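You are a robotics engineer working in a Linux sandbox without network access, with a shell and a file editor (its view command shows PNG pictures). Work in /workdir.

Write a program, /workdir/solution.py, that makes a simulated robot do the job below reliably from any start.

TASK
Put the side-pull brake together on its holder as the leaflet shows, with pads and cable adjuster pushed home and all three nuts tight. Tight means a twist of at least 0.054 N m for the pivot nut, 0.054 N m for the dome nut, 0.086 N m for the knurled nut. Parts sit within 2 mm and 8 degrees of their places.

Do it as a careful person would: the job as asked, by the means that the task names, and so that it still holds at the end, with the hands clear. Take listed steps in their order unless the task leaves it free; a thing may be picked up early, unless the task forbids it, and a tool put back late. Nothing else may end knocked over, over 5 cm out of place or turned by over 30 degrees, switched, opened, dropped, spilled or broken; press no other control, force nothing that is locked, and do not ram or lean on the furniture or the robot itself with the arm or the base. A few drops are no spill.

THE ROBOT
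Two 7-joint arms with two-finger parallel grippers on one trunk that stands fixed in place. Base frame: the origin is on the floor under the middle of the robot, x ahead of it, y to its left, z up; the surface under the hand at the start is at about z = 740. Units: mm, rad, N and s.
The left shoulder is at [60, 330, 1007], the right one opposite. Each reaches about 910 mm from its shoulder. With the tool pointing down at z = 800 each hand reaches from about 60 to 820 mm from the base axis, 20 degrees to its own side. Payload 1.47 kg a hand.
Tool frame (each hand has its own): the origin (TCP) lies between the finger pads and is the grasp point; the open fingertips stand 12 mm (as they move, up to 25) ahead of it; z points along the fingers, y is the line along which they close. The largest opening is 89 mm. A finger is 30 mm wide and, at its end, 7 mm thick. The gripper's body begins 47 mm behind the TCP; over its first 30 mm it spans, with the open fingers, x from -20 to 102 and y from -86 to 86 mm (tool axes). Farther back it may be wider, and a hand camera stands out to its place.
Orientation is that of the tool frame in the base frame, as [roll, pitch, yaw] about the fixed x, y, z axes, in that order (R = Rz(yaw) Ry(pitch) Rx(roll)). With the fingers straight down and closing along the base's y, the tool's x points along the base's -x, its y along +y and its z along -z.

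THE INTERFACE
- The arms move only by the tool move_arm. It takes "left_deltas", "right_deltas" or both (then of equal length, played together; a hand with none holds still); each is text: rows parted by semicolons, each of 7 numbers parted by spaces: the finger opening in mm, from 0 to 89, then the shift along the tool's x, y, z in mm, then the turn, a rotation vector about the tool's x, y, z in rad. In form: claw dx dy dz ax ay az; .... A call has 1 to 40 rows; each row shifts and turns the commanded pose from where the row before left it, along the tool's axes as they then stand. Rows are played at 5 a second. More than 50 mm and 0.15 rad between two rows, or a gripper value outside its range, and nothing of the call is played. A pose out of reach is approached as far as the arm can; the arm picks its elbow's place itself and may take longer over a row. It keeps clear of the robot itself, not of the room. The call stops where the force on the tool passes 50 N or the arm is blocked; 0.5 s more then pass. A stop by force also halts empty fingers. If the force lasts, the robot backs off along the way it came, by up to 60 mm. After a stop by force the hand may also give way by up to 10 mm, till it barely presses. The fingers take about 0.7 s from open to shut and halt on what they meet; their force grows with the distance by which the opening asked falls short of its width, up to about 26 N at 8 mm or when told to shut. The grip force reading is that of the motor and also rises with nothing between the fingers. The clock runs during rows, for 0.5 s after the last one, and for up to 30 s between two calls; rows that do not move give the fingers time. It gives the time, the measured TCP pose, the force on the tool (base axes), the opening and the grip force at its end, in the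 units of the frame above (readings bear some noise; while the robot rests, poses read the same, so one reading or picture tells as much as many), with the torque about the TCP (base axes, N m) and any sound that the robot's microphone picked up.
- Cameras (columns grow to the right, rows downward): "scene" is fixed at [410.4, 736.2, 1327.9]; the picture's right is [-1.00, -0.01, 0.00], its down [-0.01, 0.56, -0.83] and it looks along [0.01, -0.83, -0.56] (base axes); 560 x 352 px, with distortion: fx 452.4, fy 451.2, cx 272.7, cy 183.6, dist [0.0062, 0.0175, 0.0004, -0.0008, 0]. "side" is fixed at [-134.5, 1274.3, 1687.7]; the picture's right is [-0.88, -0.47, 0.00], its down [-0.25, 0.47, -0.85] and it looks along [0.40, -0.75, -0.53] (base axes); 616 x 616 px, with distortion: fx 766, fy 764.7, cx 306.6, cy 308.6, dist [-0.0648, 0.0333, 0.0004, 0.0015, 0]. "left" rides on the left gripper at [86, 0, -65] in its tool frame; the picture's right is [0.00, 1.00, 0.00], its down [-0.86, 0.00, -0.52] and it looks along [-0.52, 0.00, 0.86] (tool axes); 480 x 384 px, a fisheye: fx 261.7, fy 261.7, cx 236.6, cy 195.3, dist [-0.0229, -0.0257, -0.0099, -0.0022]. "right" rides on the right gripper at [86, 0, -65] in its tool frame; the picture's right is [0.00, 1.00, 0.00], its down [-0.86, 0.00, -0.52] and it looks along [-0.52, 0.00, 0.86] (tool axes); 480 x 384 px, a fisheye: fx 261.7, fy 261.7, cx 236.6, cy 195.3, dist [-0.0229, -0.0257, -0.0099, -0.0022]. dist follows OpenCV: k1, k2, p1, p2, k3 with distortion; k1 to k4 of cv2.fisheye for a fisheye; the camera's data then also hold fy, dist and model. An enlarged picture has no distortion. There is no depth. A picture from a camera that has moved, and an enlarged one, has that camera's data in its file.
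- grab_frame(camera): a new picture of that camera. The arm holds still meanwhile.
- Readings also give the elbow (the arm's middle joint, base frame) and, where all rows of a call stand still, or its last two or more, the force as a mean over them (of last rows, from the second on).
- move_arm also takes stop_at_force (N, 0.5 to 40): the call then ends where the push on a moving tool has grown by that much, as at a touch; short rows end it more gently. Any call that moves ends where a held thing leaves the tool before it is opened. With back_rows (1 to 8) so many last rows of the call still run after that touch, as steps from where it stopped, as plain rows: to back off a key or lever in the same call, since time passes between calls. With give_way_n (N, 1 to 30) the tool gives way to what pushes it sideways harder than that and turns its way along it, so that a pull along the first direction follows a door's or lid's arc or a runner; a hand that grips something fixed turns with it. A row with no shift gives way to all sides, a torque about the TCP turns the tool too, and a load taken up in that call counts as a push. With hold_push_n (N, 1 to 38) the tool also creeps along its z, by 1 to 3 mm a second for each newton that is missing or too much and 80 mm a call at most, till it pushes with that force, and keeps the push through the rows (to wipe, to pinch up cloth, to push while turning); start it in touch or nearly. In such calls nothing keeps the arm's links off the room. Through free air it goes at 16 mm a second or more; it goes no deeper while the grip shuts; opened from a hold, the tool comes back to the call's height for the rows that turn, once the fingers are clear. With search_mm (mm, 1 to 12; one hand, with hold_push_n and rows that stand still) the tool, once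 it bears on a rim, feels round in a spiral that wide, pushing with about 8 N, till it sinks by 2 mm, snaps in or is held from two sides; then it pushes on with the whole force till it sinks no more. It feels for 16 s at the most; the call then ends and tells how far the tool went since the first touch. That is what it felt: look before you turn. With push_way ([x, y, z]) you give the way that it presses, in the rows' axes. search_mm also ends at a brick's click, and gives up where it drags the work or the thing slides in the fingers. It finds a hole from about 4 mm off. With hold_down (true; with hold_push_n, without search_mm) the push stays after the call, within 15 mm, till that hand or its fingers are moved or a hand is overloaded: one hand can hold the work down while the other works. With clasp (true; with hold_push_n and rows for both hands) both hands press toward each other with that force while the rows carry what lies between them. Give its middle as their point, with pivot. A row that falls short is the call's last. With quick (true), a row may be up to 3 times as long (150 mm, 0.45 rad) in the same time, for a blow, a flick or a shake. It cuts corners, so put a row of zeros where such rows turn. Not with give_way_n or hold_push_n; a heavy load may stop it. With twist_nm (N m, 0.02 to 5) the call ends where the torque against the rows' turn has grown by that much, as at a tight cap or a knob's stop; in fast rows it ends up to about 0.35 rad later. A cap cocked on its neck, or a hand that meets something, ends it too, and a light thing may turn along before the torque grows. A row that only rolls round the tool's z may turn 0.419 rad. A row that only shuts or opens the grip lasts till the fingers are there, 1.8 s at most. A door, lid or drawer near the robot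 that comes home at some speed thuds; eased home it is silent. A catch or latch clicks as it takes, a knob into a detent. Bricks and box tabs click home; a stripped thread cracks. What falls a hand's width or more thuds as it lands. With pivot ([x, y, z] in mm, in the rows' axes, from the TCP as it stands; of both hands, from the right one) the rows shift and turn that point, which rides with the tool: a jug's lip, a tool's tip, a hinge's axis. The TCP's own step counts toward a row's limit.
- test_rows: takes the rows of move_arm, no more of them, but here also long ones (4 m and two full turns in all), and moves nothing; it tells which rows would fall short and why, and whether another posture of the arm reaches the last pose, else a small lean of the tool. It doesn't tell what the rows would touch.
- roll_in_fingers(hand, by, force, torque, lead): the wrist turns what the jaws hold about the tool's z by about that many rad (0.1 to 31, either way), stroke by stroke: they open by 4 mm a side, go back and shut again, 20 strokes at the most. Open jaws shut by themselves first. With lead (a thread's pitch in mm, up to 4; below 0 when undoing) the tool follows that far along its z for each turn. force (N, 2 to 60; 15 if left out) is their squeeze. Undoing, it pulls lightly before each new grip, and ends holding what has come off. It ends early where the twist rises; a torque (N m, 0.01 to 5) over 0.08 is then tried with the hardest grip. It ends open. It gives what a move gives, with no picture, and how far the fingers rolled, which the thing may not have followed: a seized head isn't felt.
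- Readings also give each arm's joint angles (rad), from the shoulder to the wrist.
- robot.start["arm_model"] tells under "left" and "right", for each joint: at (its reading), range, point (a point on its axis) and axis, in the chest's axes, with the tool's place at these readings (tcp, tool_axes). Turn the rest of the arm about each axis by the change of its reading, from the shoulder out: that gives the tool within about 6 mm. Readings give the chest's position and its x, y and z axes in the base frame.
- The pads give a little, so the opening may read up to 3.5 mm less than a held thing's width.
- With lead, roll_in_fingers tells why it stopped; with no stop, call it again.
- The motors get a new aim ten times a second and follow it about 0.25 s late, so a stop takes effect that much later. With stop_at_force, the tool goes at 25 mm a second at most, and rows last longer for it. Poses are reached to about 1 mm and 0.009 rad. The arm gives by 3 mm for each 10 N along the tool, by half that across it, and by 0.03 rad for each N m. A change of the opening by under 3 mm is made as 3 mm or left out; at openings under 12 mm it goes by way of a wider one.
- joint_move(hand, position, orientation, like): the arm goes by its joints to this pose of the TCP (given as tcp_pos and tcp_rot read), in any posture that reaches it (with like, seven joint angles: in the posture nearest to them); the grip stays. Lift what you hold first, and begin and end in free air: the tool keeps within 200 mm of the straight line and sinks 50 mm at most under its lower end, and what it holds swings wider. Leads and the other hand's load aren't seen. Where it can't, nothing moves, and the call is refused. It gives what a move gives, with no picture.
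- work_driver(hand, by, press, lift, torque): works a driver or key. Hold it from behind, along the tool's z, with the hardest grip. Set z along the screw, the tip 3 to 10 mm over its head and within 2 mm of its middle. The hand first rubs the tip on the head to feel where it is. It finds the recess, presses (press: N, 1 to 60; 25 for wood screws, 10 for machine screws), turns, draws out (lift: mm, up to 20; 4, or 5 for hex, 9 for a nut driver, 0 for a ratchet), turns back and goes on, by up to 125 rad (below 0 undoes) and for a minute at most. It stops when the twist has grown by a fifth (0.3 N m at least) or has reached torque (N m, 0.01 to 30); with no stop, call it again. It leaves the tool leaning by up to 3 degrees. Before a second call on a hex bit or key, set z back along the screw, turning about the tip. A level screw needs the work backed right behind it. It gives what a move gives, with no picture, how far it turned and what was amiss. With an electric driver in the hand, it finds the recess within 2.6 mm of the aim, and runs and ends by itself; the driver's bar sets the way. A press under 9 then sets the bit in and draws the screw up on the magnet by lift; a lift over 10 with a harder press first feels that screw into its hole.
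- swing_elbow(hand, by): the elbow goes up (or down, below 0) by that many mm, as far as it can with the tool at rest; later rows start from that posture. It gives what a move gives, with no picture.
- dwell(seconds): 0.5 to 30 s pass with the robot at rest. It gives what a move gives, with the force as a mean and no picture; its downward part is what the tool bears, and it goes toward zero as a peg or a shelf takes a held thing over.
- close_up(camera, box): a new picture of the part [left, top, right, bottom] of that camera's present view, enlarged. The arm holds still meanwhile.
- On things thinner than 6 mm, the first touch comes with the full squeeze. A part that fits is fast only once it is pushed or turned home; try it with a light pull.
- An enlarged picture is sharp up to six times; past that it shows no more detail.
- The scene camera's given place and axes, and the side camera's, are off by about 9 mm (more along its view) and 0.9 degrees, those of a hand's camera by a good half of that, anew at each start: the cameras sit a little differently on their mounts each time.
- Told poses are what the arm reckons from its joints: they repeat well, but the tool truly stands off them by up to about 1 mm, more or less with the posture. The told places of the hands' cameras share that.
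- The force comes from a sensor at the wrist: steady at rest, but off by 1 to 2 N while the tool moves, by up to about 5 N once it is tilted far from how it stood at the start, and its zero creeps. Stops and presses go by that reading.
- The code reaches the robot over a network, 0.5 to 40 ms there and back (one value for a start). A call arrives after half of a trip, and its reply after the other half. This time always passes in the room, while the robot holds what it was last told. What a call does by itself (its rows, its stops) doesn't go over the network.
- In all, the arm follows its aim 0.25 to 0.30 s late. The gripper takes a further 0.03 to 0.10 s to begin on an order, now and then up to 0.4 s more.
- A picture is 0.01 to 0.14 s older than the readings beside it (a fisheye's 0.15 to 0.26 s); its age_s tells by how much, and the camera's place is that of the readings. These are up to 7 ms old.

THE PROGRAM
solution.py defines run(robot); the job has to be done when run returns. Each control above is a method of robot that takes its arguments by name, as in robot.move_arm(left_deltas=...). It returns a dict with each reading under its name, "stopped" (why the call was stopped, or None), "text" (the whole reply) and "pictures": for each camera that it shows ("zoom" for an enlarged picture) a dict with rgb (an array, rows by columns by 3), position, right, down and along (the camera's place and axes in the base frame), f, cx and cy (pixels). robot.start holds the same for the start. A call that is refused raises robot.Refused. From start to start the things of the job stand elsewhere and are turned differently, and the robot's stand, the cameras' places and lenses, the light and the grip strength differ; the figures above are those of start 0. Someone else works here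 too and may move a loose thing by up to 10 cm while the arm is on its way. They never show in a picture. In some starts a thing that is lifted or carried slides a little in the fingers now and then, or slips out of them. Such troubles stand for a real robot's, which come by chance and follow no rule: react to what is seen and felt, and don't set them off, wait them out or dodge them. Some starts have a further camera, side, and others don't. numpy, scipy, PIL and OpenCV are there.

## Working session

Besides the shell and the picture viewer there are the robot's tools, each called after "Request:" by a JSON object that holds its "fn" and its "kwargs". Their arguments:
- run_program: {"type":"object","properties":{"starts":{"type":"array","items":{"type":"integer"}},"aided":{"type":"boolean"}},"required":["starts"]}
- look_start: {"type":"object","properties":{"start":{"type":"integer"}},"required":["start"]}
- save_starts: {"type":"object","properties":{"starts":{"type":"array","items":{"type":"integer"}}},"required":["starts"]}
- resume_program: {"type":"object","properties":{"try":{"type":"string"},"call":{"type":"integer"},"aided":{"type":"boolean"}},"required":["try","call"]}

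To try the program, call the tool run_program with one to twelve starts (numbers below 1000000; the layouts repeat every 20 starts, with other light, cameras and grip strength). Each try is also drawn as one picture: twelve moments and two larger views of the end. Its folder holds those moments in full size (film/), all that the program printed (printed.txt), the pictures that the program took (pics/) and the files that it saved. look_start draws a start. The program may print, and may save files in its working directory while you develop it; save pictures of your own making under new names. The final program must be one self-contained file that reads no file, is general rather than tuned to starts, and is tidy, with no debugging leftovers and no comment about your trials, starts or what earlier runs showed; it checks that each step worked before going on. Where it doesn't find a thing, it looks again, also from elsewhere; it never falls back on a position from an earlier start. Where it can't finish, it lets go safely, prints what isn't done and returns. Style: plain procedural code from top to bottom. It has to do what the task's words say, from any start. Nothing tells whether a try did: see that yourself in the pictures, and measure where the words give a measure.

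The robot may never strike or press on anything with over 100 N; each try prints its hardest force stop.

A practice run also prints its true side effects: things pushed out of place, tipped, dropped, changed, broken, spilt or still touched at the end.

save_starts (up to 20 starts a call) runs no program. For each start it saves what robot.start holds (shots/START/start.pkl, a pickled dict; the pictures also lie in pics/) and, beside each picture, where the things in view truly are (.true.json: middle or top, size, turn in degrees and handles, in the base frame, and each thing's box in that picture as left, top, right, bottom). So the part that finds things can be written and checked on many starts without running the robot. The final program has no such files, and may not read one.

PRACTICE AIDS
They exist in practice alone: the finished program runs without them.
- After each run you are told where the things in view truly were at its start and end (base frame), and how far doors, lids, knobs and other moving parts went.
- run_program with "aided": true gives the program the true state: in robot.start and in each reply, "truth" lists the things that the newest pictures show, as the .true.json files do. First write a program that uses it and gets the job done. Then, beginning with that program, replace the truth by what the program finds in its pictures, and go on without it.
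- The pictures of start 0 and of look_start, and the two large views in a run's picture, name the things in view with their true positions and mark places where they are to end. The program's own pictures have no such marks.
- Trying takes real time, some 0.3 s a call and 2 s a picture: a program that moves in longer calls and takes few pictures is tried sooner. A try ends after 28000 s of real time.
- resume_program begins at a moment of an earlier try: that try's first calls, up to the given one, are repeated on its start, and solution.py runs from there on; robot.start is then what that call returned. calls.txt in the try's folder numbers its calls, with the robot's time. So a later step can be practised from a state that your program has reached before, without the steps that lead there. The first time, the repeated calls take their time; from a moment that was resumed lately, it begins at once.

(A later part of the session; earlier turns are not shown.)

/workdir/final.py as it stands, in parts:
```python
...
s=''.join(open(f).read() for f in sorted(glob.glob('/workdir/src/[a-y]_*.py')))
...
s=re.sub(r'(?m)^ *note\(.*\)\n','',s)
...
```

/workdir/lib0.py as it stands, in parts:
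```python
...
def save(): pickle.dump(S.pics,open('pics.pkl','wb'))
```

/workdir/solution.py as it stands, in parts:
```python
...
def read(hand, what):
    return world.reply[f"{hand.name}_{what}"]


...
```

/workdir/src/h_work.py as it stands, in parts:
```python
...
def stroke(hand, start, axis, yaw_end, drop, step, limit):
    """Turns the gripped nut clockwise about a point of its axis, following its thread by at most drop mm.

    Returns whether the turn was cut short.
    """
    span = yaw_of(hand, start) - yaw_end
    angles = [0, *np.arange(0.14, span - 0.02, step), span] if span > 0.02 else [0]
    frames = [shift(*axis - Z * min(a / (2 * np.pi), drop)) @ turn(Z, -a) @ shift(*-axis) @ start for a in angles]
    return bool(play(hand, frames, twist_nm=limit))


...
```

Request:
{"fn": "run_program", "kwargs": {"starts": [500,501,502,503,505,507,511,512,515,517,518,519], "aided": false}}

```text
start 500: the program ran to its end; ended at 1241 s after 756 calls; force stops 0; side effects: none; picture: runs/049_start500/film.png
truly, at the start (base frame, mm): pivot spacer middle [577.0, 272.0, 753.0], turned 47.0 degrees; return spring middle [585.0, 170.0, 760.0], turned -90.0 degrees; brass washer middle [520.0, 245.0, 758.0], turned -90.0 degrees; red brake arm middle [573.0, -228.0, 752.0], turned 42.0 degrees; nylon washer middle [520.0, 200.0, 758.0], turned -90.0 degrees; silver brake arm middle [426.0, -145.0, 765.0], turned -99.0 degrees; brass washer middle [520.0, 155.0, 758.0], turned -90.0 degrees; brake pad middle [333.0, -48.0, 761.0], turned 128.0 degrees; brake pad middle [437.0, 95.0, 770.0], turned 28.0 degrees; cable adjuster middle [392.0, 245.0, 755.0], turned -90.0 degrees; cable washer middle [460.0, 155.0, 758.0], turned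 -90.0 degrees; pivot nut middle [460.0, 245.0, 759.0], turned -90.0 degrees; dome nut middle [460.0, 200.0, 762.0], turned -90.0 degrees; knurled nut middle [398.0, 82.0, 753.0], turned -174.0 degrees; brake holder middle [521.0, 36.0, 779.0], turned -90.0 degrees; brake board middle [495.0, 30.0, 758.0], turned -90.0 degrees
truly, at the end (base frame, mm): pivot spacer middle [535.0, 30.0, 771.0], turned -46.0 degrees; return spring middle [525.0, 31.0, 778.0], turned -91.0 degrees; brass washer middle [536.0, 30.0, 798.0], turned 180.0 degrees; red brake arm middle [510.0, 43.0, 784.0], turned -92.0 degrees; nylon washer middle [535.0, 30.0, 790.0], turned -15.0 degrees; silver brake arm middle [524.0, 57.0, 784.0], turned -90.0 degrees; brass washer middle [535.0, 30.0, 782.0], turned 179.0 degrees; brake pad middle [484.0, 47.0, 790.0], turned 88.0 degrees; brake pad middle [483.0, 14.0, 790.0], turned -92.0 degrees; cable adjuster middle [570.0, 86.0, 793.0], turned -89.0 degrees; cable washer middle [533.0, 86.0, 790.0], turned 158.0 degrees; pivot nut middle [536.0, 30.0, 802.0], turned -115.0 degrees; dome nut middle [536.0, 30.0, 810.0], turned 30.0 degrees; knurled nut middle [533.0, 86.0, 795.0], turned -53.0 degrees
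The pivot spacer is fitted.
The return spring is fitted.
The first brass washer is fitted.
The red arm is fitted.
The nylon washer is fitted.
The silver arm is fitted.
The second brass washer is fitted.
The pivot nut is fitted.
The dome nut is fitted.
The red arm's pad is fitted.
The silver arm's pad is fitted.
The cable adjuster is fitted.
The cable washer is fitted.
The knurled nut is fitted.

start 501: the program ran to its end; ended at 1219 s after 746 calls; force stops 0; side effects: none; picture: runs/049_start501/film.png
truly, at the start (base frame, mm): pivot spacer middle [517.0, 111.0, 753.0], turned -100.0 degrees; return spring middle [535.0, 20.0, 760.0], turned -90.0 degrees; brass washer middle [470.0, 95.0, 758.0], turned -90.0 degrees; red brake arm middle [544.0, -299.0, 759.0], turned -12.0 degrees; nylon washer middle [470.0, 50.0, 758.0], turned -90.0 degrees; silver brake arm middle [398.0, -277.0, 756.0], turned 146.0 degrees; brass washer middle [470.0, 5.0, 758.0], turned -90.0 degrees; brake pad middle [433.0, 144.0, 761.0], turned -179.0 degrees; brake pad middle [368.0, -153.0, 770.0], turned 62.0 degrees; cable adjuster middle [342.0, 95.0, 755.0], turned -90.0 degrees; cable washer middle [410.0, 5.0, 758.0], turned -90.0 degrees; pivot nut middle [410.0, 95.0, 759.0], turned -90.0 degrees; dome nut middle [410.0, 50.0, 762.0], turned -90.0 degrees; knurled nut middle [385.0, -62.0, 753.0], turned -42.0 degrees; brake holder middle [471.0, -114.0, 779.0], turned -90.0 degrees; brake board middle [445.0, -120.0, 758.0], turned -90.0 degrees
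truly, at the end (base frame, mm): pivot spacer middle [486.0, -120.0, 771.0], turned 169.0 degrees; return spring middle [475.0, -120.0, 778.0], turned -90.0 degrees; brass washer middle [486.0, -120.0, 798.0], turned -13.0 degrees; red brake arm middle [460.0, -107.0, 784.0], turned -92.0 degrees; nylon washer middle [485.0, -120.0, 790.0], turned -18.0 degrees; silver brake arm middle [474.0, -93.0, 784.0], turned -90.0 degrees; brass washer middle [485.0, -120.0, 782.0], turned -15.0 degrees; brake pad middle [433.0, -136.0, 790.0], turned -91.0 degrees; brake pad middle [434.0, -102.0, 790.0], turned 90.0 degrees; cable adjuster middle [521.0, -64.0, 793.0], turned -90.0 degrees; cable washer middle [483.0, -64.0, 790.0], turned 158.0 degrees; pivot nut middle [486.0, -120.0, 802.0], turned 30.0 degrees; dome nut middle [486.0, -120.0, 810.0], turned 30.0 degrees; knurled nut middle [483.0, -64.0, 795.0], turned 1.0 degrees; brake board middle [445.0, -120.0, 758.0], turned -90.0 degrees
The pivot spacer is fitted.
The return spring is fitted.
The first brass washer is fitted.
The red arm is fitted.
The nylon washer is fitted.
The silver arm is fitted.
The second brass washer is fitted.
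The pivot nut is fitted.
The dome nut is fitted.
The red arm's pad is fitted.
The silver arm's pad is fitted.
The cable adjuster is fitted.
The cable washer is fitted.
The knurled nut is fitted.

start 502: the program ran to its end; ended at 1371 s after 843 calls; force stops 0; side effects: none; picture: runs/049_start502/film.png
truly, at the start (base frame, mm): pivot spacer middle [634.0, 170.0, 753.0], turned 36.0 degrees; return spring middle [585.0, 170.0, 760.0], turned -90.0 degrees; brass washer middle [520.0, 245.0, 758.0], turned -90.0 degrees; red brake arm middle [590.0, -148.0, 759.0], turned -24.0 degrees; nylon washer middle [520.0, 200.0, 758.0], turned -90.0 degrees; silver brake arm middle [414.0, -212.0, 751.0], turned 6.0 degrees; brass washer middle [520.0, 155.0, 758.0], turned -90.0 degrees; brake pad middle [344.0, 96.0, 761.0], turned -37.0 degrees; brake pad middle [516.0, 124.0, 770.0], turned -23.0 degrees; cable adjuster middle [392.0, 245.0, 755.0], turned -90.0 degrees; cable washer middle [460.0, 155.0, 758.0], turned -90.0 degrees; pivot nut middle [460.0, 245.0, 759.0], turned -90.0 degrees; dome nut middle [460.0, 200.0, 762.0], turned -90.0 degrees; knurled nut middle [430.0, 9.0, 753.0], turned 36.0 degrees; brake holder middle [521.0, 36.0, 779.0], turned -90.0 degrees; brake board middle [495.0, 30.0, 758.0], turned -90.0 degrees
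truly, at the end (base frame, mm): pivot spacer middle [535.0, 30.0, 771.0], turned -55.0 degrees; return spring middle [525.0, 29.0, 778.0], turned -89.0 degrees; brass washer middle [535.0, 30.0, 798.0], turned -14.0 degrees; red brake arm middle [510.0, 43.0, 784.0], turned -91.0 degrees; nylon washer middle [535.0, 30.0, 790.0], turned -156.0 degrees; silver brake arm middle [523.0, 57.0, 784.0], turned -90.0 degrees; brass washer middle [535.0, 29.0, 782.0], turned -60.0 degrees; brake pad middle [483.0, 47.0, 790.0], turned 88.0 degrees; brake pad middle [483.0, 14.0, 790.0], turned -92.0 degrees; cable adjuster middle [569.0, 86.0, 793.0], turned -90.0 degrees; cable washer middle [532.0, 86.0, 790.0], turned -165.0 degrees; pivot nut middle [535.0, 30.0, 802.0], turned 29.0 degrees; dome nut middle [535.0, 30.0, 810.0], turned -90.0 degrees; knurled nut middle [532.0, 86.0, 795.0], turned 158.0 degrees
The pivot spacer is fitted.
The return spring is fitted.
The first brass washer is fitted.
Trouble: stopped in row 4 (right hand): the held thing left the tool; the commanded pose is now the measured one.
The red arm is fitted.
The nylon washer is fitted.
The silver arm is fitted.
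The second brass washer is fitted.
Trouble: the pivot nut is not in the fingers.
The pivot nut is fitted.
The dome nut is fitted.
The red arm's pad is fitted.
The silver arm's pad is fitted.
The cable adjuster is fitted.
The cable washer is fitted.
The knurled nut is fitted.
The cable adjuster is fitted.

start 503: the program ran to its end; ended at 1422 s after 965 calls; force stops 0; side effects: none; picture: runs/049_start503/film.png
truly, at the start (base frame, mm): pivot spacer middle [702.0, 51.0, 744.0], turned -110.0 degrees; return spring middle [635.0, 70.0, 760.0], turned -90.0 degrees; brass washer middle [570.0, 145.0, 758.0], turned -90.0 degrees; red brake arm middle [624.0, -242.0, 766.0], turned -90.0 degrees; nylon washer middle [570.0, 100.0, 758.0], turned -90.0 degrees; silver brake arm middle [447.0, -214.0, 756.0], turned -101.0 degrees; brass washer middle [570.0, 55.0, 758.0], turned -90.0 degrees; brake pad middle [382.0, 125.0, 761.0], turned -168.0 degrees; brake pad middle [473.0, -12.0, 770.0], turned -47.0 degrees; cable adjuster middle [442.0, 145.0, 755.0], turned -90.0 degrees; cable washer middle [510.0, 55.0, 758.0], turned -90.0 degrees; dome nut middle [510.0, 100.0, 762.0], turned -90.0 degrees; knurled nut middle [451.0, -96.0, 753.0], turned -141.0 degrees; brake holder middle [571.0, -64.0, 779.0], turned -90.0 degrees; brake board middle [545.0, -70.0, 758.0], turned -90.0 degrees
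truly, at the end (base frame, mm): pivot spacer middle [586.0, -70.0, 771.0], turned -21.0 degrees; return spring middle [575.0, -70.0, 778.0], turned -91.0 degrees; brass washer middle [586.0, -70.0, 798.0], turned -150.0 degrees; red brake arm middle [561.0, -57.0, 784.0], turned -92.0 degrees; nylon washer middle [585.0, -70.0, 790.0], turned -18.0 degrees; silver brake arm middle [574.0, -43.0, 784.0], turned -91.0 degrees; brass washer middle [585.0, -70.0, 782.0], turned -151.0 degrees; brake pad middle [533.0, -86.0, 790.0], turned -93.0 degrees; brake pad middle [534.0, -52.0, 790.0], turned 88.0 degrees; cable adjuster middle [622.0, -15.0, 793.0], turned -90.0 degrees; cable washer middle [584.0, -14.0, 790.0], turned 173.0 degrees; pivot nut middle [586.0, -70.0, 802.0], turned -91.0 degrees; dome nut middle [586.0, -70.0, 810.0], turned -90.0 degrees; knurled nut middle [584.0, -14.0, 795.0], turned -81.0 degrees
The pivot spacer is fitted.
The return spring is fitted.
The first brass washer is fitted.
The red arm is fitted.
The nylon washer is fitted.
The silver arm is fitted.
The second brass washer is fitted.
The pivot nut is fitted.
The dome nut is fitted.
The red arm's pad is fitted.
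Trouble: stopped in row 4 (left hand): the held thing left the tool; the commanded pose is now the measured one.
The silver arm's pad is fitted.
The cable adjuster is fitted.
The cable washer is fitted.
Trouble: the knurled nut is not on its seat.
The knurled nut is fitted.

start 505: the program ran to its end; ended at 1379 s after 862 calls; force stops 0; side effects: none; picture: runs/049_start505/film.png
truly, at the start (base frame, mm): pivot spacer middle [571.0, 230.0, 749.0], turned 5.0 degrees; return spring middle [585.0, 120.0, 760.0], turned -90.0 degrees; brass washer middle [520.0, 195.0, 758.0], turned -90.0 degrees; red brake arm middle [605.0, -271.0, 756.0], turned 91.0 degrees; nylon washer middle [520.0, 150.0, 758.0], turned -90.0 degrees; silver brake arm middle [438.0, -247.0, 752.0], turned -158.0 degrees; brass washer middle [520.0, 105.0, 758.0], turned -90.0 degrees; brake pad middle [475.0, 244.0, 761.0], turned 12.0 degrees; brake pad middle [428.0, -96.0, 770.0], turned -176.0 degrees; cable adjuster middle [392.0, 195.0, 755.0], turned -90.0 degrees; cable washer middle [460.0, 105.0, 758.0], turned -90.0 degrees; pivot nut middle [460.0, 195.0, 759.0], turned -90.0 degrees; dome nut middle [460.0, 150.0, 762.0], turned -90.0 degrees; knurled nut middle [420.0, -40.0, 753.0], turned -125.0 degrees; brake holder middle [521.0, -14.0, 779.0], turned -90.0 degrees; brake board middle [495.0, -20.0, 758.0], turned -90.0 degrees
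truly, at the end (base frame, mm): pivot spacer middle [535.0, -20.0, 771.0], turned 9.0 degrees; return spring middle [525.0, -20.0, 778.0], turned -91.0 degrees; brass washer middle [536.0, -20.0, 798.0], turned 179.0 degrees; red brake arm middle [510.0, -7.0, 784.0], turned -92.0 degrees; nylon washer middle [535.0, -20.0, 790.0], turned 178.0 degrees; silver brake arm middle [524.0, 7.0, 784.0], turned -91.0 degrees; brass washer middle [535.0, -20.0, 782.0], turned 179.0 degrees; brake pad middle [483.0, -36.0, 790.0], turned -92.0 degrees; brake pad middle [484.0, -2.0, 790.0], turned 87.0 degrees; cable adjuster middle [571.0, 35.0, 793.0], turned -92.0 degrees; cable washer middle [533.0, 36.0, 790.0], turned -164.0 degrees; pivot nut middle [535.0, -20.0, 802.0], turned -90.0 degrees; dome nut middle [535.0, -20.0, 810.0], turned 29.0 degrees; knurled nut middle [533.0, 36.0, 795.0], turned -57.0 degrees
The pivot spacer is fitted.
The return spring is fitted.
The first brass washer is fitted.
Trouble: stopped in row 12 (right hand): the held thing left the tool; the commanded pose is now the measured one.
The red arm is fitted.
The nylon washer is fitted.
The silver arm is fitted.
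The second brass washer is fitted.
The pivot nut is fitted.
The dome nut is fitted.
The red arm's pad is fitted.
The silver arm's pad is fitted.
The cable adjuster is fitted.
The cable washer is fitted.
The knurled nut is fitted.

start 507: the program ran to its end; ended at 1349 s after 826 calls; force stops 0; side effects: none; picture: runs/049_start507/film.png
truly, at the start (base frame, mm): pivot spacer middle [693.0, 125.0, 749.0], turned 92.0 degrees; return spring middle [635.0, 120.0, 760.0], turned -90.0 degrees; brass washer middle [570.0, 195.0, 758.0], turned -90.0 degrees; red brake arm middle [611.0, -267.0, 754.0], turned 0.0 degrees; nylon washer middle [570.0, 150.0, 758.0], turned -90.0 degrees; silver brake arm middle [420.0, -193.0, 751.0], turned 116.0 degrees; brass washer middle [570.0, 105.0, 758.0], turned -90.0 degrees; brake pad middle [375.0, 145.0, 745.0], turned -110.0 degrees; brake pad middle [468.0, 51.0, 770.0], turned 144.0 degrees; cable adjuster middle [442.0, 195.0, 755.0], turned -90.0 degrees; cable washer middle [510.0, 105.0, 758.0], turned -90.0 degrees; pivot nut middle [510.0, 195.0, 759.0], turned -90.0 degrees; dome nut middle [510.0, 150.0, 762.0], turned -90.0 degrees; knurled nut middle [471.0, -47.0, 753.0], turned 17.0 degrees; brake holder middle [571.0, -14.0, 779.0], turned -90.0 degrees; brake board middle [545.0, -20.0, 758.0], turned -90.0 degrees
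truly, at the end (base frame, mm): pivot spacer middle [583.0, -20.0, 771.0], turned -58.0 degrees; return spring middle [573.0, -19.0, 778.0], turned -90.0 degrees; brass washer middle [584.0, -19.0, 798.0], turned -148.0 degrees; red brake arm middle [558.0, -7.0, 784.0], turned -91.0 degrees; nylon washer middle [584.0, -20.0, 790.0], turned -17.0 degrees; silver brake arm middle [571.0, 7.0, 784.0], turned -89.0 degrees; brass washer middle [584.0, -19.0, 782.0], turned -15.0 degrees; brake pad middle [531.0, -36.0, 790.0], turned -91.0 degrees; brake pad middle [531.0, -3.0, 790.0], turned 89.0 degrees; cable adjuster middle [618.0, 37.0, 793.0], turned -89.0 degrees; cable washer middle [581.0, 36.0, 790.0], turned -109.0 degrees; pivot nut middle [584.0, -19.0, 802.0], turned 30.0 degrees; dome nut middle [584.0, -19.0, 810.0], turned -90.0 degrees; knurled nut middle [581.0, 36.0, 795.0], turned -26.0 degrees
The pivot spacer is fitted.
The return spring is fitted.
The first brass washer is fitted.
The red arm is fitted.
The nylon washer is fitted.
The silver arm is fitted.
Trouble: the second brass washer is not on its seat.
Trouble: the second brass washer is not in the fingers.
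The second brass washer is fitted.
The pivot nut is fitted.
The dome nut is fitted.
The red arm's pad is fitted.
The silver arm's pad is fitted.
The cable adjuster is fitted.
The cable washer is fitted.
Trouble: the knurled nut is not where it was.
The knurled nut is fitted.

start 511: the program ran to its end; ended at 1388 s after 834 calls; force stops 0; side effects: none; picture: runs/049_start511/film.png
truly, at the start (base frame, mm): pivot spacer middle [518.0, 236.0, 749.0], turned 2.0 degrees; return spring middle [535.0, 120.0, 760.0], turned -90.0 degrees; brass washer middle [470.0, 195.0, 758.0], turned -90.0 degrees; red brake arm middle [542.0, -170.0, 760.0], turned -58.0 degrees; nylon washer middle [470.0, 150.0, 758.0], turned -90.0 degrees; silver brake arm middle [366.0, -259.0, 751.0], turned -7.0 degrees; brass washer middle [470.0, 105.0, 758.0], turned -90.0 degrees; brake pad middle [283.0, 160.0, 745.0], turned -73.0 degrees; brake pad middle [361.0, 117.0, 770.0], turned 68.0 degrees; cable adjuster middle [342.0, 195.0, 755.0], turned -90.0 degrees; cable washer middle [410.0, 105.0, 758.0], turned -90.0 degrees; pivot nut middle [410.0, 195.0, 759.0], turned -90.0 degrees; dome nut middle [410.0, 150.0, 762.0], turned -90.0 degrees; knurled nut middle [369.0, -35.0, 753.0], turned 162.0 degrees; brake holder middle [471.0, -14.0, 779.0], turned -90.0 degrees; brake board middle [445.0, -20.0, 758.0], turned -90.0 degrees
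truly, at the end (base frame, mm): pivot spacer middle [486.0, -20.0, 771.0], turned -117.0 degrees; return spring middle [476.0, -20.0, 778.0], turned -90.0 degrees; brass washer middle [486.0, -20.0, 798.0], turned -14.0 degrees; red brake arm middle [461.0, -7.0, 784.0], turned -92.0 degrees; nylon washer middle [486.0, -20.0, 790.0], turned -151.0 degrees; silver brake arm middle [475.0, 7.0, 784.0], turned -91.0 degrees; brass washer middle [486.0, -20.0, 782.0], turned 180.0 degrees; brake pad middle [434.0, -36.0, 790.0], turned -92.0 degrees; brake pad middle [434.0, -3.0, 790.0], turned 89.0 degrees; cable adjuster middle [522.0, 36.0, 793.0], turned -90.0 degrees; cable washer middle [484.0, 36.0, 790.0], turned -22.0 degrees; pivot nut middle [486.0, -20.0, 802.0], turned 29.0 degrees; dome nut middle [486.0, -20.0, 810.0], turned -90.0 degrees; knurled nut middle [484.0, 36.0, 795.0], turned -135.0 degrees
The pivot spacer is fitted.
The return spring is fitted.
The first brass washer is fitted.
The red arm is fitted.
The nylon washer is fitted.
The silver arm is fitted.
The second brass washer is fitted.
The pivot nut is fitted.
The dome nut is fitted.
The red arm's pad is fitted.
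The silver arm's pad is fitted.
The cable adjuster is fitted.
The cable washer is fitted.
The knurled nut is fitted.

start 512: the program ran to its end; ended at 1304 s after 817 calls; force stops 0; side effects: none; picture: runs/049_start512/film.png
truly, at the start (base frame, mm): pivot spacer middle [643.0, 3.0, 749.0], turned -90.0 degrees; return spring middle [585.0, 120.0, 760.0], turned -90.0 degrees; brass washer middle [520.0, 195.0, 758.0], turned -90.0 degrees; red brake arm middle [574.0, -192.0, 766.0], turned -90.0 degrees; nylon washer middle [520.0, 150.0, 758.0], turned -90.0 degrees; silver brake arm middle [402.0, -258.0, 750.0], turned 45.0 degrees; brass washer middle [520.0, 105.0, 758.0], turned -90.0 degrees; brake pad middle [399.0, 242.0, 761.0], turned -147.0 degrees; brake pad middle [603.0, -17.0, 770.0], turned 86.0 degrees; cable adjuster middle [392.0, 195.0, 755.0], turned -90.0 degrees; cable washer middle [460.0, 105.0, 758.0], turned -90.0 degrees; pivot nut middle [460.0, 195.0, 759.0], turned -90.0 degrees; dome nut middle [460.0, 150.0, 762.0], turned -90.0 degrees; knurled nut middle [426.0, -53.0, 753.0], turned 94.0 degrees; brake holder middle [521.0, -14.0, 779.0], turned -90.0 degrees; brake board middle [495.0, -20.0, 758.0], turned -90.0 degrees
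truly, at the end (base frame, mm): pivot spacer middle [536.0, -19.0, 771.0], turned -33.0 degrees; return spring middle [526.0, -19.0, 778.0], turned -90.0 degrees; brass washer middle [536.0, -19.0, 798.0], turned -150.0 degrees; red brake arm middle [511.0, -6.0, 784.0], turned -91.0 degrees; nylon washer middle [536.0, -19.0, 790.0], turned -155.0 degrees; silver brake arm middle [524.0, 7.0, 784.0], turned -91.0 degrees; brass washer middle [536.0, -19.0, 782.0], turned -15.0 degrees; brake pad middle [484.0, -3.0, 790.0], turned 89.0 degrees; brake pad middle [484.0, -35.0, 790.0], turned -91.0 degrees; cable adjuster middle [571.0, 36.0, 793.0], turned -90.0 degrees; cable washer middle [534.0, 36.0, 790.0], turned 154.0 degrees; pivot nut middle [536.0, -19.0, 802.0], turned -91.0 degrees; dome nut middle [536.0, -19.0, 810.0], turned 30.0 degrees; knurled nut middle [534.0, 37.0, 795.0], turned 137.0 degrees
The pivot spacer is fitted.
The return spring is fitted.
The first brass washer is fitted.
The red arm is fitted.
The nylon washer is fitted.
The silver arm is fitted.
The second brass washer is fitted.
The pivot nut is fitted.
The dome nut is fitted.
The red arm's pad is fitted.
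The silver arm's pad is fitted.
The cable adjuster is fitted.
The cable washer is fitted.
Trouble: the knurled nut is not where it was.
The knurled nut is fitted.

start 515: the program ran to its end; ended at 1318 s after 823 calls; force stops 0; side effects: none; picture: runs/049_start515/film.png
truly, at the start (base frame, mm): pivot spacer middle [592.0, 174.0, 749.0], turned 87.0 degrees; return spring middle [535.0, 170.0, 760.0], turned -90.0 degrees; brass washer middle [470.0, 245.0, 758.0], turned -90.0 degrees; red brake arm middle [532.0, -195.0, 760.0], turned 3.0 degrees; nylon washer middle [470.0, 200.0, 758.0], turned -90.0 degrees; silver brake arm middle [273.0, -85.0, 747.0], turned 165.0 degrees; brass washer middle [470.0, 155.0, 758.0], turned -90.0 degrees; brake pad middle [287.0, 30.0, 761.0], turned 80.0 degrees; brake pad middle [393.0, 125.0, 770.0], turned 5.0 degrees; cable adjuster middle [342.0, 245.0, 755.0], turned -90.0 degrees; cable washer middle [410.0, 155.0, 758.0], turned -90.0 degrees; pivot nut middle [410.0, 245.0, 759.0], turned -90.0 degrees; dome nut middle [410.0, 200.0, 762.0], turned -90.0 degrees; knurled nut middle [369.0, 12.0, 753.0], turned -23.0 degrees; brake holder middle [471.0, 36.0, 779.0], turned -90.0 degrees; brake board middle [445.0, 30.0, 758.0], turned -90.0 degrees
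truly, at the end (base frame, mm): pivot spacer middle [485.0, 30.0, 771.0], turned -136.0 degrees; return spring middle [475.0, 30.0, 778.0], turned -91.0 degrees; brass washer middle [485.0, 30.0, 798.0], turned -180.0 degrees; red brake arm middle [460.0, 43.0, 784.0], turned -91.0 degrees; nylon washer middle [485.0, 30.0, 790.0], turned -152.0 degrees; silver brake arm middle [473.0, 57.0, 784.0], turned -90.0 degrees; brass washer middle [485.0, 30.0, 782.0], turned -150.0 degrees; brake pad middle [433.0, 14.0, 790.0], turned -91.0 degrees; brake pad middle [433.0, 46.0, 790.0], turned 90.0 degrees; cable adjuster middle [520.0, 86.0, 793.0], turned -89.0 degrees; cable washer middle [482.0, 85.0, 790.0], turned 157.0 degrees; pivot nut middle [485.0, 30.0, 802.0], turned -91.0 degrees; dome nut middle [485.0, 30.0, 810.0], turned 29.0 degrees; knurled nut middle [482.0, 86.0, 795.0], turned 97.0 degrees
The pivot spacer is fitted.
The return spring is fitted.
The first brass washer is fitted.
The red arm is fitted.
The nylon washer is fitted.
The silver arm is fitted.
The second brass washer is fitted.
The pivot nut is fitted.
The dome nut is fitted.
The red arm's pad is fitted.
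The silver arm's pad is fitted.
The cable adjuster is fitted.
The cable washer is fitted.
The knurled nut is fitted.

start 517: the program ran to its end; ended at 1277 s after 818 calls; force stops 0; side effects: none; picture: runs/049_start517/film.png
truly, at the start (base frame, mm): pivot spacer middle [541.0, 249.0, 749.0], turned -118.0 degrees; return spring middle [485.0, 170.0, 760.0], turned -90.0 degrees; brass washer middle [420.0, 245.0, 758.0], turned -90.0 degrees; red brake arm middle [484.0, -153.0, 761.0], turned 83.0 degrees; nylon washer middle [420.0, 200.0, 758.0], turned -90.0 degrees; silver brake arm middle [297.0, -139.0, 756.0], turned -79.0 degrees; brass washer middle [420.0, 155.0, 758.0], turned -90.0 degrees; brake pad middle [262.0, 125.0, 770.0], turned 176.0 degrees; brake pad middle [296.0, -8.0, 770.0], turned -133.0 degrees; cable adjuster middle [292.0, 245.0, 755.0], turned -90.0 degrees; cable washer middle [360.0, 155.0, 758.0], turned -90.0 degrees; pivot nut middle [360.0, 245.0, 759.0], turned -90.0 degrees; dome nut middle [360.0, 200.0, 762.0], turned -90.0 degrees; knurled nut middle [305.0, 36.0, 753.0], turned 26.0 degrees; brake holder middle [421.0, 36.0, 779.0], turned -90.0 degrees; brake board middle [395.0, 30.0, 758.0], turned -90.0 degrees
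truly, at the end (base frame, mm): pivot spacer middle [435.0, 29.0, 771.0], turned 173.0 degrees; return spring middle [425.0, 30.0, 778.0], turned -90.0 degrees; brass washer middle [435.0, 29.0, 798.0], turned -15.0 degrees; red brake arm middle [410.0, 42.0, 784.0], turned -92.0 degrees; nylon washer middle [435.0, 29.0, 790.0], turned -151.0 degrees; silver brake arm middle [423.0, 56.0, 784.0], turned -90.0 degrees; brass washer middle [435.0, 29.0, 782.0], turned 180.0 degrees; brake pad middle [383.0, 47.0, 790.0], turned 89.0 degrees; brake pad middle [383.0, 13.0, 790.0], turned -92.0 degrees; cable adjuster middle [470.0, 85.0, 793.0], turned -91.0 degrees; cable washer middle [433.0, 85.0, 790.0], turned -112.0 degrees; pivot nut middle [435.0, 29.0, 802.0], turned -90.0 degrees; dome nut middle [435.0, 29.0, 810.0], turned -90.0 degrees; knurled nut middle [433.0, 85.0, 795.0], turned 152.0 degrees
The pivot spacer is fitted.
The return spring is fitted.
The first brass washer is fitted.
The red arm is fitted.
The nylon washer is fitted.
The silver arm is fitted.
The second brass washer is fitted.
The pivot nut is fitted.
The dome nut is fitted.
The red arm's pad is fitted.
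The silver arm's pad is fitted.
The cable adjuster is fitted.
The cable washer is fitted.
Trouble: a move was refused: row 4 steps farther than a row can; nothing moved.
The knurled nut is fitted.

start 518: the program ran to its end; ended at 1230 s after 766 calls; force stops 0; side effects: none; picture: runs/049_start518/film.png
truly, at the start (base frame, mm): pivot spacer middle [528.0, 242.0, 753.0], turned -15.0 degrees; return spring middle [535.0, 170.0, 760.0], turned -90.0 degrees; brass washer middle [470.0, 245.0, 758.0], turned -90.0 degrees; red brake arm middle [533.0, -112.0, 759.0], turned 13.0 degrees; nylon washer middle [470.0, 200.0, 758.0], turned -90.0 degrees; silver brake arm middle [311.0, -160.0, 751.0], turned -150.0 degrees; brass washer middle [470.0, 155.0, 758.0], turned -90.0 degrees; brake pad middle [316.0, 142.0, 770.0], turned -157.0 degrees; brake pad middle [345.0, 125.0, 770.0], turned -90.0 degrees; cable adjuster middle [342.0, 245.0, 755.0], turned -90.0 degrees; cable washer middle [410.0, 155.0, 758.0], turned -90.0 degrees; pivot nut middle [410.0, 245.0, 759.0], turned -90.0 degrees; dome nut middle [410.0, 200.0, 762.0], turned -90.0 degrees; knurled nut middle [369.0, 33.0, 753.0], turned -157.0 degrees; brake holder middle [471.0, 36.0, 779.0], turned -90.0 degrees; brake board middle [445.0, 30.0, 758.0], turned -90.0 degrees
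truly, at the end (base frame, mm): pivot spacer middle [485.0, 30.0, 771.0], turned -106.0 degrees; return spring middle [475.0, 30.0, 778.0], turned -89.0 degrees; brass washer middle [485.0, 30.0, 798.0], turned -78.0 degrees; red brake arm middle [460.0, 43.0, 784.0], turned -91.0 degrees; nylon washer middle [485.0, 30.0, 790.0], turned -153.0 degrees; silver brake arm middle [473.0, 57.0, 784.0], turned -90.0 degrees; brass washer middle [485.0, 30.0, 782.0], turned -149.0 degrees; brake pad middle [433.0, 47.0, 790.0], turned 89.0 degrees; brake pad middle [433.0, 14.0, 790.0], turned -91.0 degrees; cable adjuster middle [520.0, 86.0, 793.0], turned -89.0 degrees; cable washer middle [483.0, 86.0, 790.0], turned -111.0 degrees; pivot nut middle [485.0, 30.0, 802.0], turned -90.0 degrees; dome nut middle [485.0, 30.0, 810.0], turned -90.0 degrees; knurled nut middle [483.0, 86.0, 795.0], turned -42.0 degrees
The pivot spacer is fitted.
The return spring is fitted.
The first brass washer is fitted.
The red arm is fitted.
The nylon washer is fitted.
The silver arm is fitted.
The second brass washer is fitted.
The pivot nut is fitted.
The dome nut is fitted.
The red arm's pad is fitted.
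The silver arm's pad is fitted.
The cable adjuster is fitted.
The cable washer is fitted.
The knurled nut is fitted.

start 519: the program ran to its end; ended at 1196 s after 746 calls; force stops 0; side effects: none; picture: runs/049_start519/film.png
truly, at the start (base frame, mm): pivot spacer middle [655.0, 69.0, 744.0], turned 157.0 degrees; return spring middle [585.0, 20.0, 760.0], turned -90.0 degrees; brass washer middle [520.0, 95.0, 758.0], turned -90.0 degrees; red brake arm middle [599.0, -273.0, 759.0], turned 113.0 degrees; nylon washer middle [520.0, 50.0, 758.0], turned -90.0 degrees; silver brake arm middle [442.0, -244.0, 756.0], turned -78.0 degrees; brass washer middle [520.0, 5.0, 758.0], turned -90.0 degrees; brake pad middle [386.0, -90.0, 770.0], turned 127.0 degrees; brake pad middle [620.0, -57.0, 770.0], turned -40.0 degrees; cable adjuster middle [392.0, 95.0, 755.0], turned -90.0 degrees; cable washer middle [460.0, 5.0, 758.0], turned -90.0 degrees; pivot nut middle [460.0, 95.0, 759.0], turned -90.0 degrees; dome nut middle [460.0, 50.0, 762.0], turned -90.0 degrees; knurled nut middle [421.0, -144.0, 753.0], turned -73.0 degrees; brake holder middle [521.0, -114.0, 779.0], turned -90.0 degrees; brake board middle [495.0, -120.0, 758.0], turned -90.0 degrees
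truly, at the end (base frame, mm): pivot spacer middle [536.0, -120.0, 771.0], turned -114.0 degrees; return spring middle [525.0, -120.0, 778.0], turned -90.0 degrees; brass washer middle [536.0, -120.0, 798.0], turned -150.0 degrees; red brake arm middle [510.0, -107.0, 784.0], turned -92.0 degrees; nylon washer middle [536.0, -120.0, 790.0], turned -151.0 degrees; silver brake arm middle [524.0, -93.0, 784.0], turned -90.0 degrees; brass washer middle [536.0, -120.0, 782.0], turned -15.0 degrees; brake pad middle [483.0, -136.0, 790.0], turned -91.0 degrees; brake pad middle [484.0, -103.0, 790.0], turned 90.0 degrees; cable adjuster middle [570.0, -64.0, 793.0], turned -91.0 degrees; cable washer middle [533.0, -64.0, 790.0], turned 158.0 degrees; pivot nut middle [536.0, -120.0, 802.0], turned -90.0 degrees; dome nut middle [536.0, -120.0, 810.0], turned -91.0 degrees; knurled nut middle [533.0, -64.0, 795.0], turned -25.0 degrees
The pivot spacer is fitted.
The return spring is fitted.
The first brass washer is fitted.
The red arm is fitted.
The nylon washer is fitted.
The silver arm is fitted.
The second brass washer is fitted.
The pivot nut is fitted.
The dome nut is fitted.
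The red arm's pad is fitted.
The silver arm's pad is fitted.
The cable adjuster is fitted.
The cable washer is fitted.
The knurled nut is fitted.
```

```bash
cd /workdir && python3 - <<'E'
import glob
from PIL import Image, ImageDraw
ds=sorted(glob.glob('runs/049_start*'))
W=Image.new('RGB',(4*480,3*480))
for i,d in enumerate(ds):
    f=sorted(glob.glob(d+'/pics/*zoom*.png'))[-1]
    im=Image.open(f).convert('RGB').resize((480,480))
    ImageDraw.Draw(im).text((5,5),d[-3:],fill=(255,255,0))
    W.paste(im,((i%4)*480,(i//4)*480))
W.save('pics/last049.png')
E
grep -n -i "refus" -B6 -A6 runs/049_start517/calls.txt | cut -c1-420 | head -60
```

```text
(no output)
```

View /workdir/pics/last049.png

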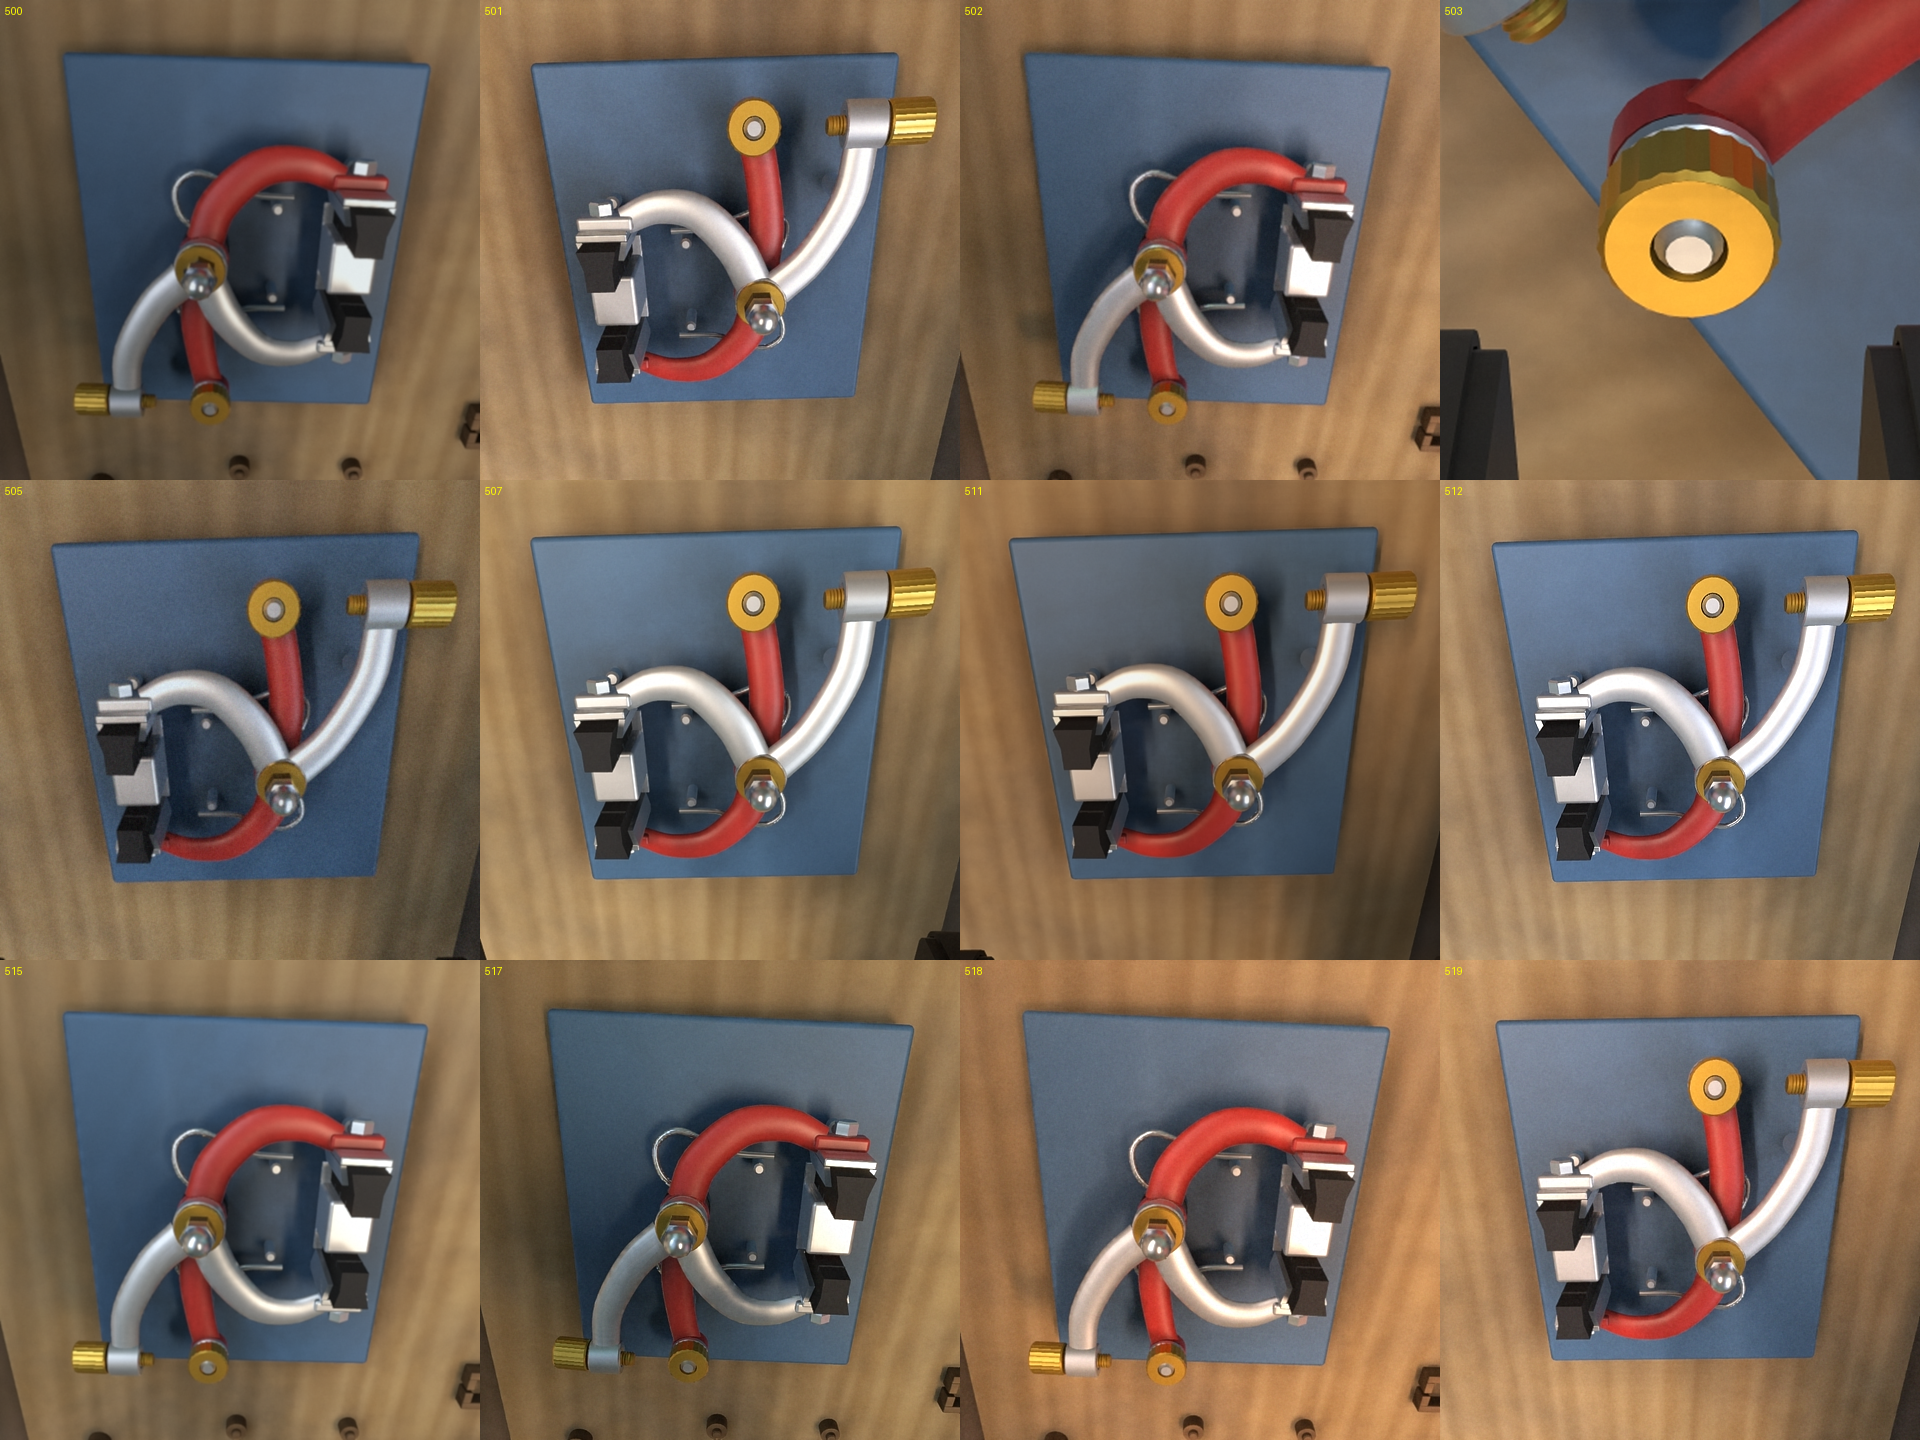

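```bash
cd /workdir && ls runs/049_start503/pics | tail -5; ls runs/049_start503/pics | wc -l; ls runs/049_start503/film; tail -8 runs/049_start503/calls.txt | cut -c1-250; head -3 runs/049_start517/calls.txt | cut -c1-300; grep -c . runs/049_start517/calls.txt; grep -n "0.42[0-9]\|0.419" runs/049_start517/calls.txt | cut -c1-300 | head
```

```text
880_zoom.png
883_zoom.json
883_zoom.png
888_zoom.json
888_zoom.png
198
00_0s.png
01_39s.png
02_96s.png
03_149s.png
04_221s.png
05_318s.png
06_495s.png
07_683s.png
08_843s.png
09_989s.png
10_1220s.png
11_1422s.png
958 1410.9 s move_arm
959 1412.2 s move_arm
960 1412.3 s close_up
961 1412.4 s test_rows
962 1413.6 s move_arm
963 1417.3 s move_arm
964 1417.4 s close_up
965 1422.2 s move_arm
1 6.5 s joint_move
2 7.6 s move_arm
3 9.2 s move_arm
817
270:270 423.9 s move_arm
```

View /workdir/runs/049_start503/film.png

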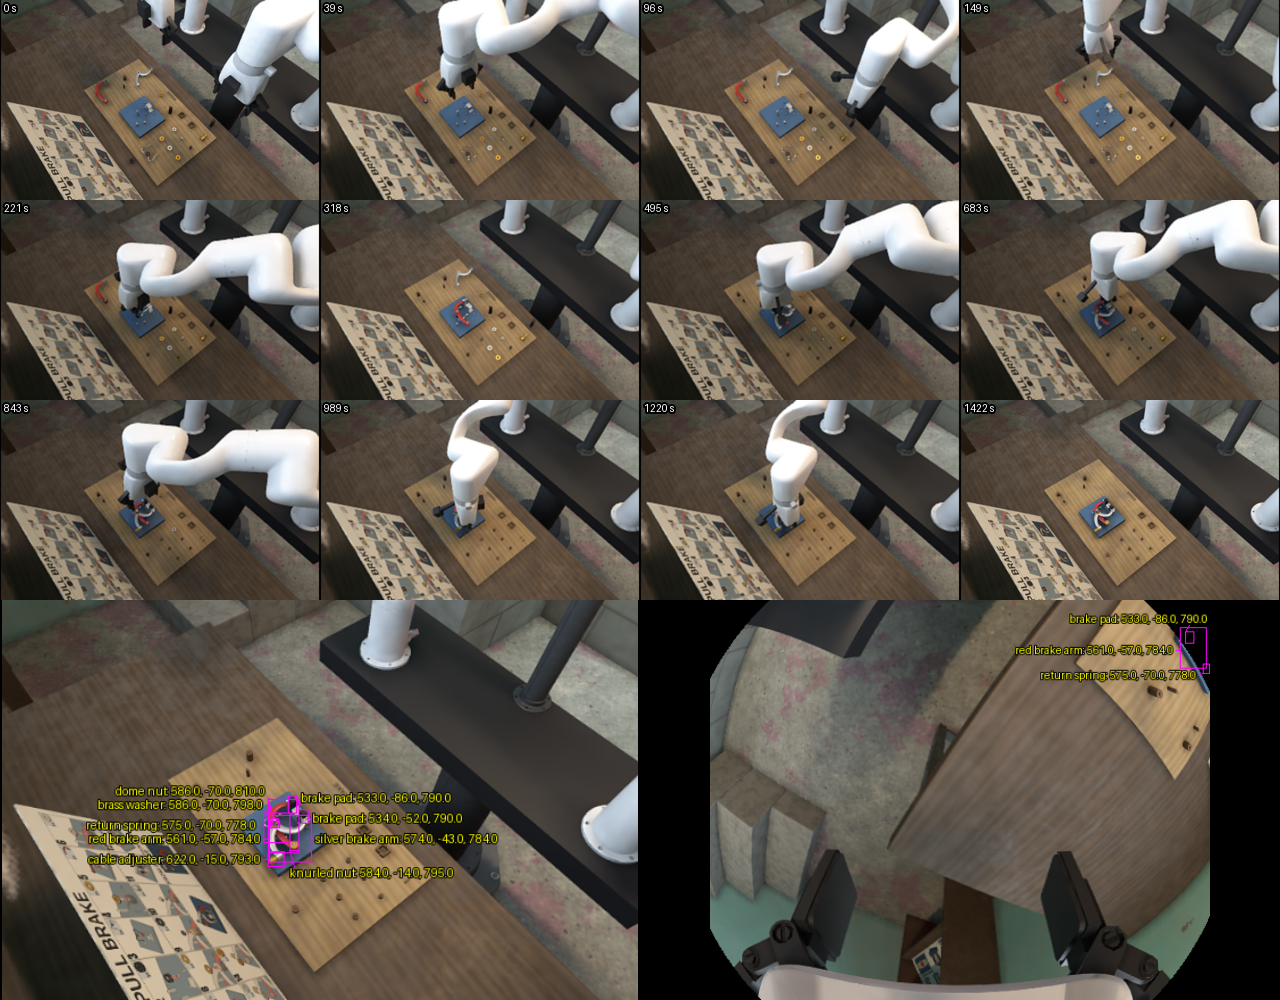

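```bash
cd /workdir && python3 - <<'E'
import numpy as np
for m in (0.02,0.01):
    worst=max((np.diff([0,*np.arange(0.14,s-m,0.4),s]).max(),s,len([0,*np.arange(0.14,s-m,0.4),s])) for s in np.arange(0.9,0.961,0.0001))
    allw=max(np.diff([0,*np.arange(0.14,s-m,0.4),s]).max() for s in np.arange(0.021,5,0.0003))
    print(m,'knurled stroke worst step/span/rows',np.round(worst,4),'any span',round(allw,4))
p='src/h_work.py'; s=open(p).read()
a="np.arange(0.14, span - 0.02, step)"; assert s.count(a)==1
open(p,'w').write(s.replace(a,"np.arange(0.14, span - 0.01, step)"))
E
python3 final.py && diff solution.py solution_v049.py; FINAL=1 timeout 280 python3 mock.py 1 0.0 | tail -3; cp solution.py solution_v050.py
grep -n "open(\|import \|pickle\|truth" solution.py
```

```text
0.02 knurled stroke worst step/span/rows [0.42 0.96 4.  ] any span 0.4199
0.01 knurled stroke worst step/span/rows [0.41 0.95 4.  ] any span 0.4099
unused top set()
2017 lines
1776c1776
<     angles = [0, *np.arange(0.14, span - 0.01, step), span] if span > 0.02 else [0]
---
>     angles = [0, *np.arange(0.14, span - 0.02, step), span] if span > 0.02 else [0]
The cable washer is fitted.
The knurled nut is fitted.
clock 988.1000000000577
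8:from contextlib import suppress
9:from functools import lru_cache
10:from itertools import count, product
11:from types import SimpleNamespace
13:import numpy as np
14:import cv2
15:from scipy.interpolate import CubicSpline
16:from scipy.spatial.transform import Rotation
```

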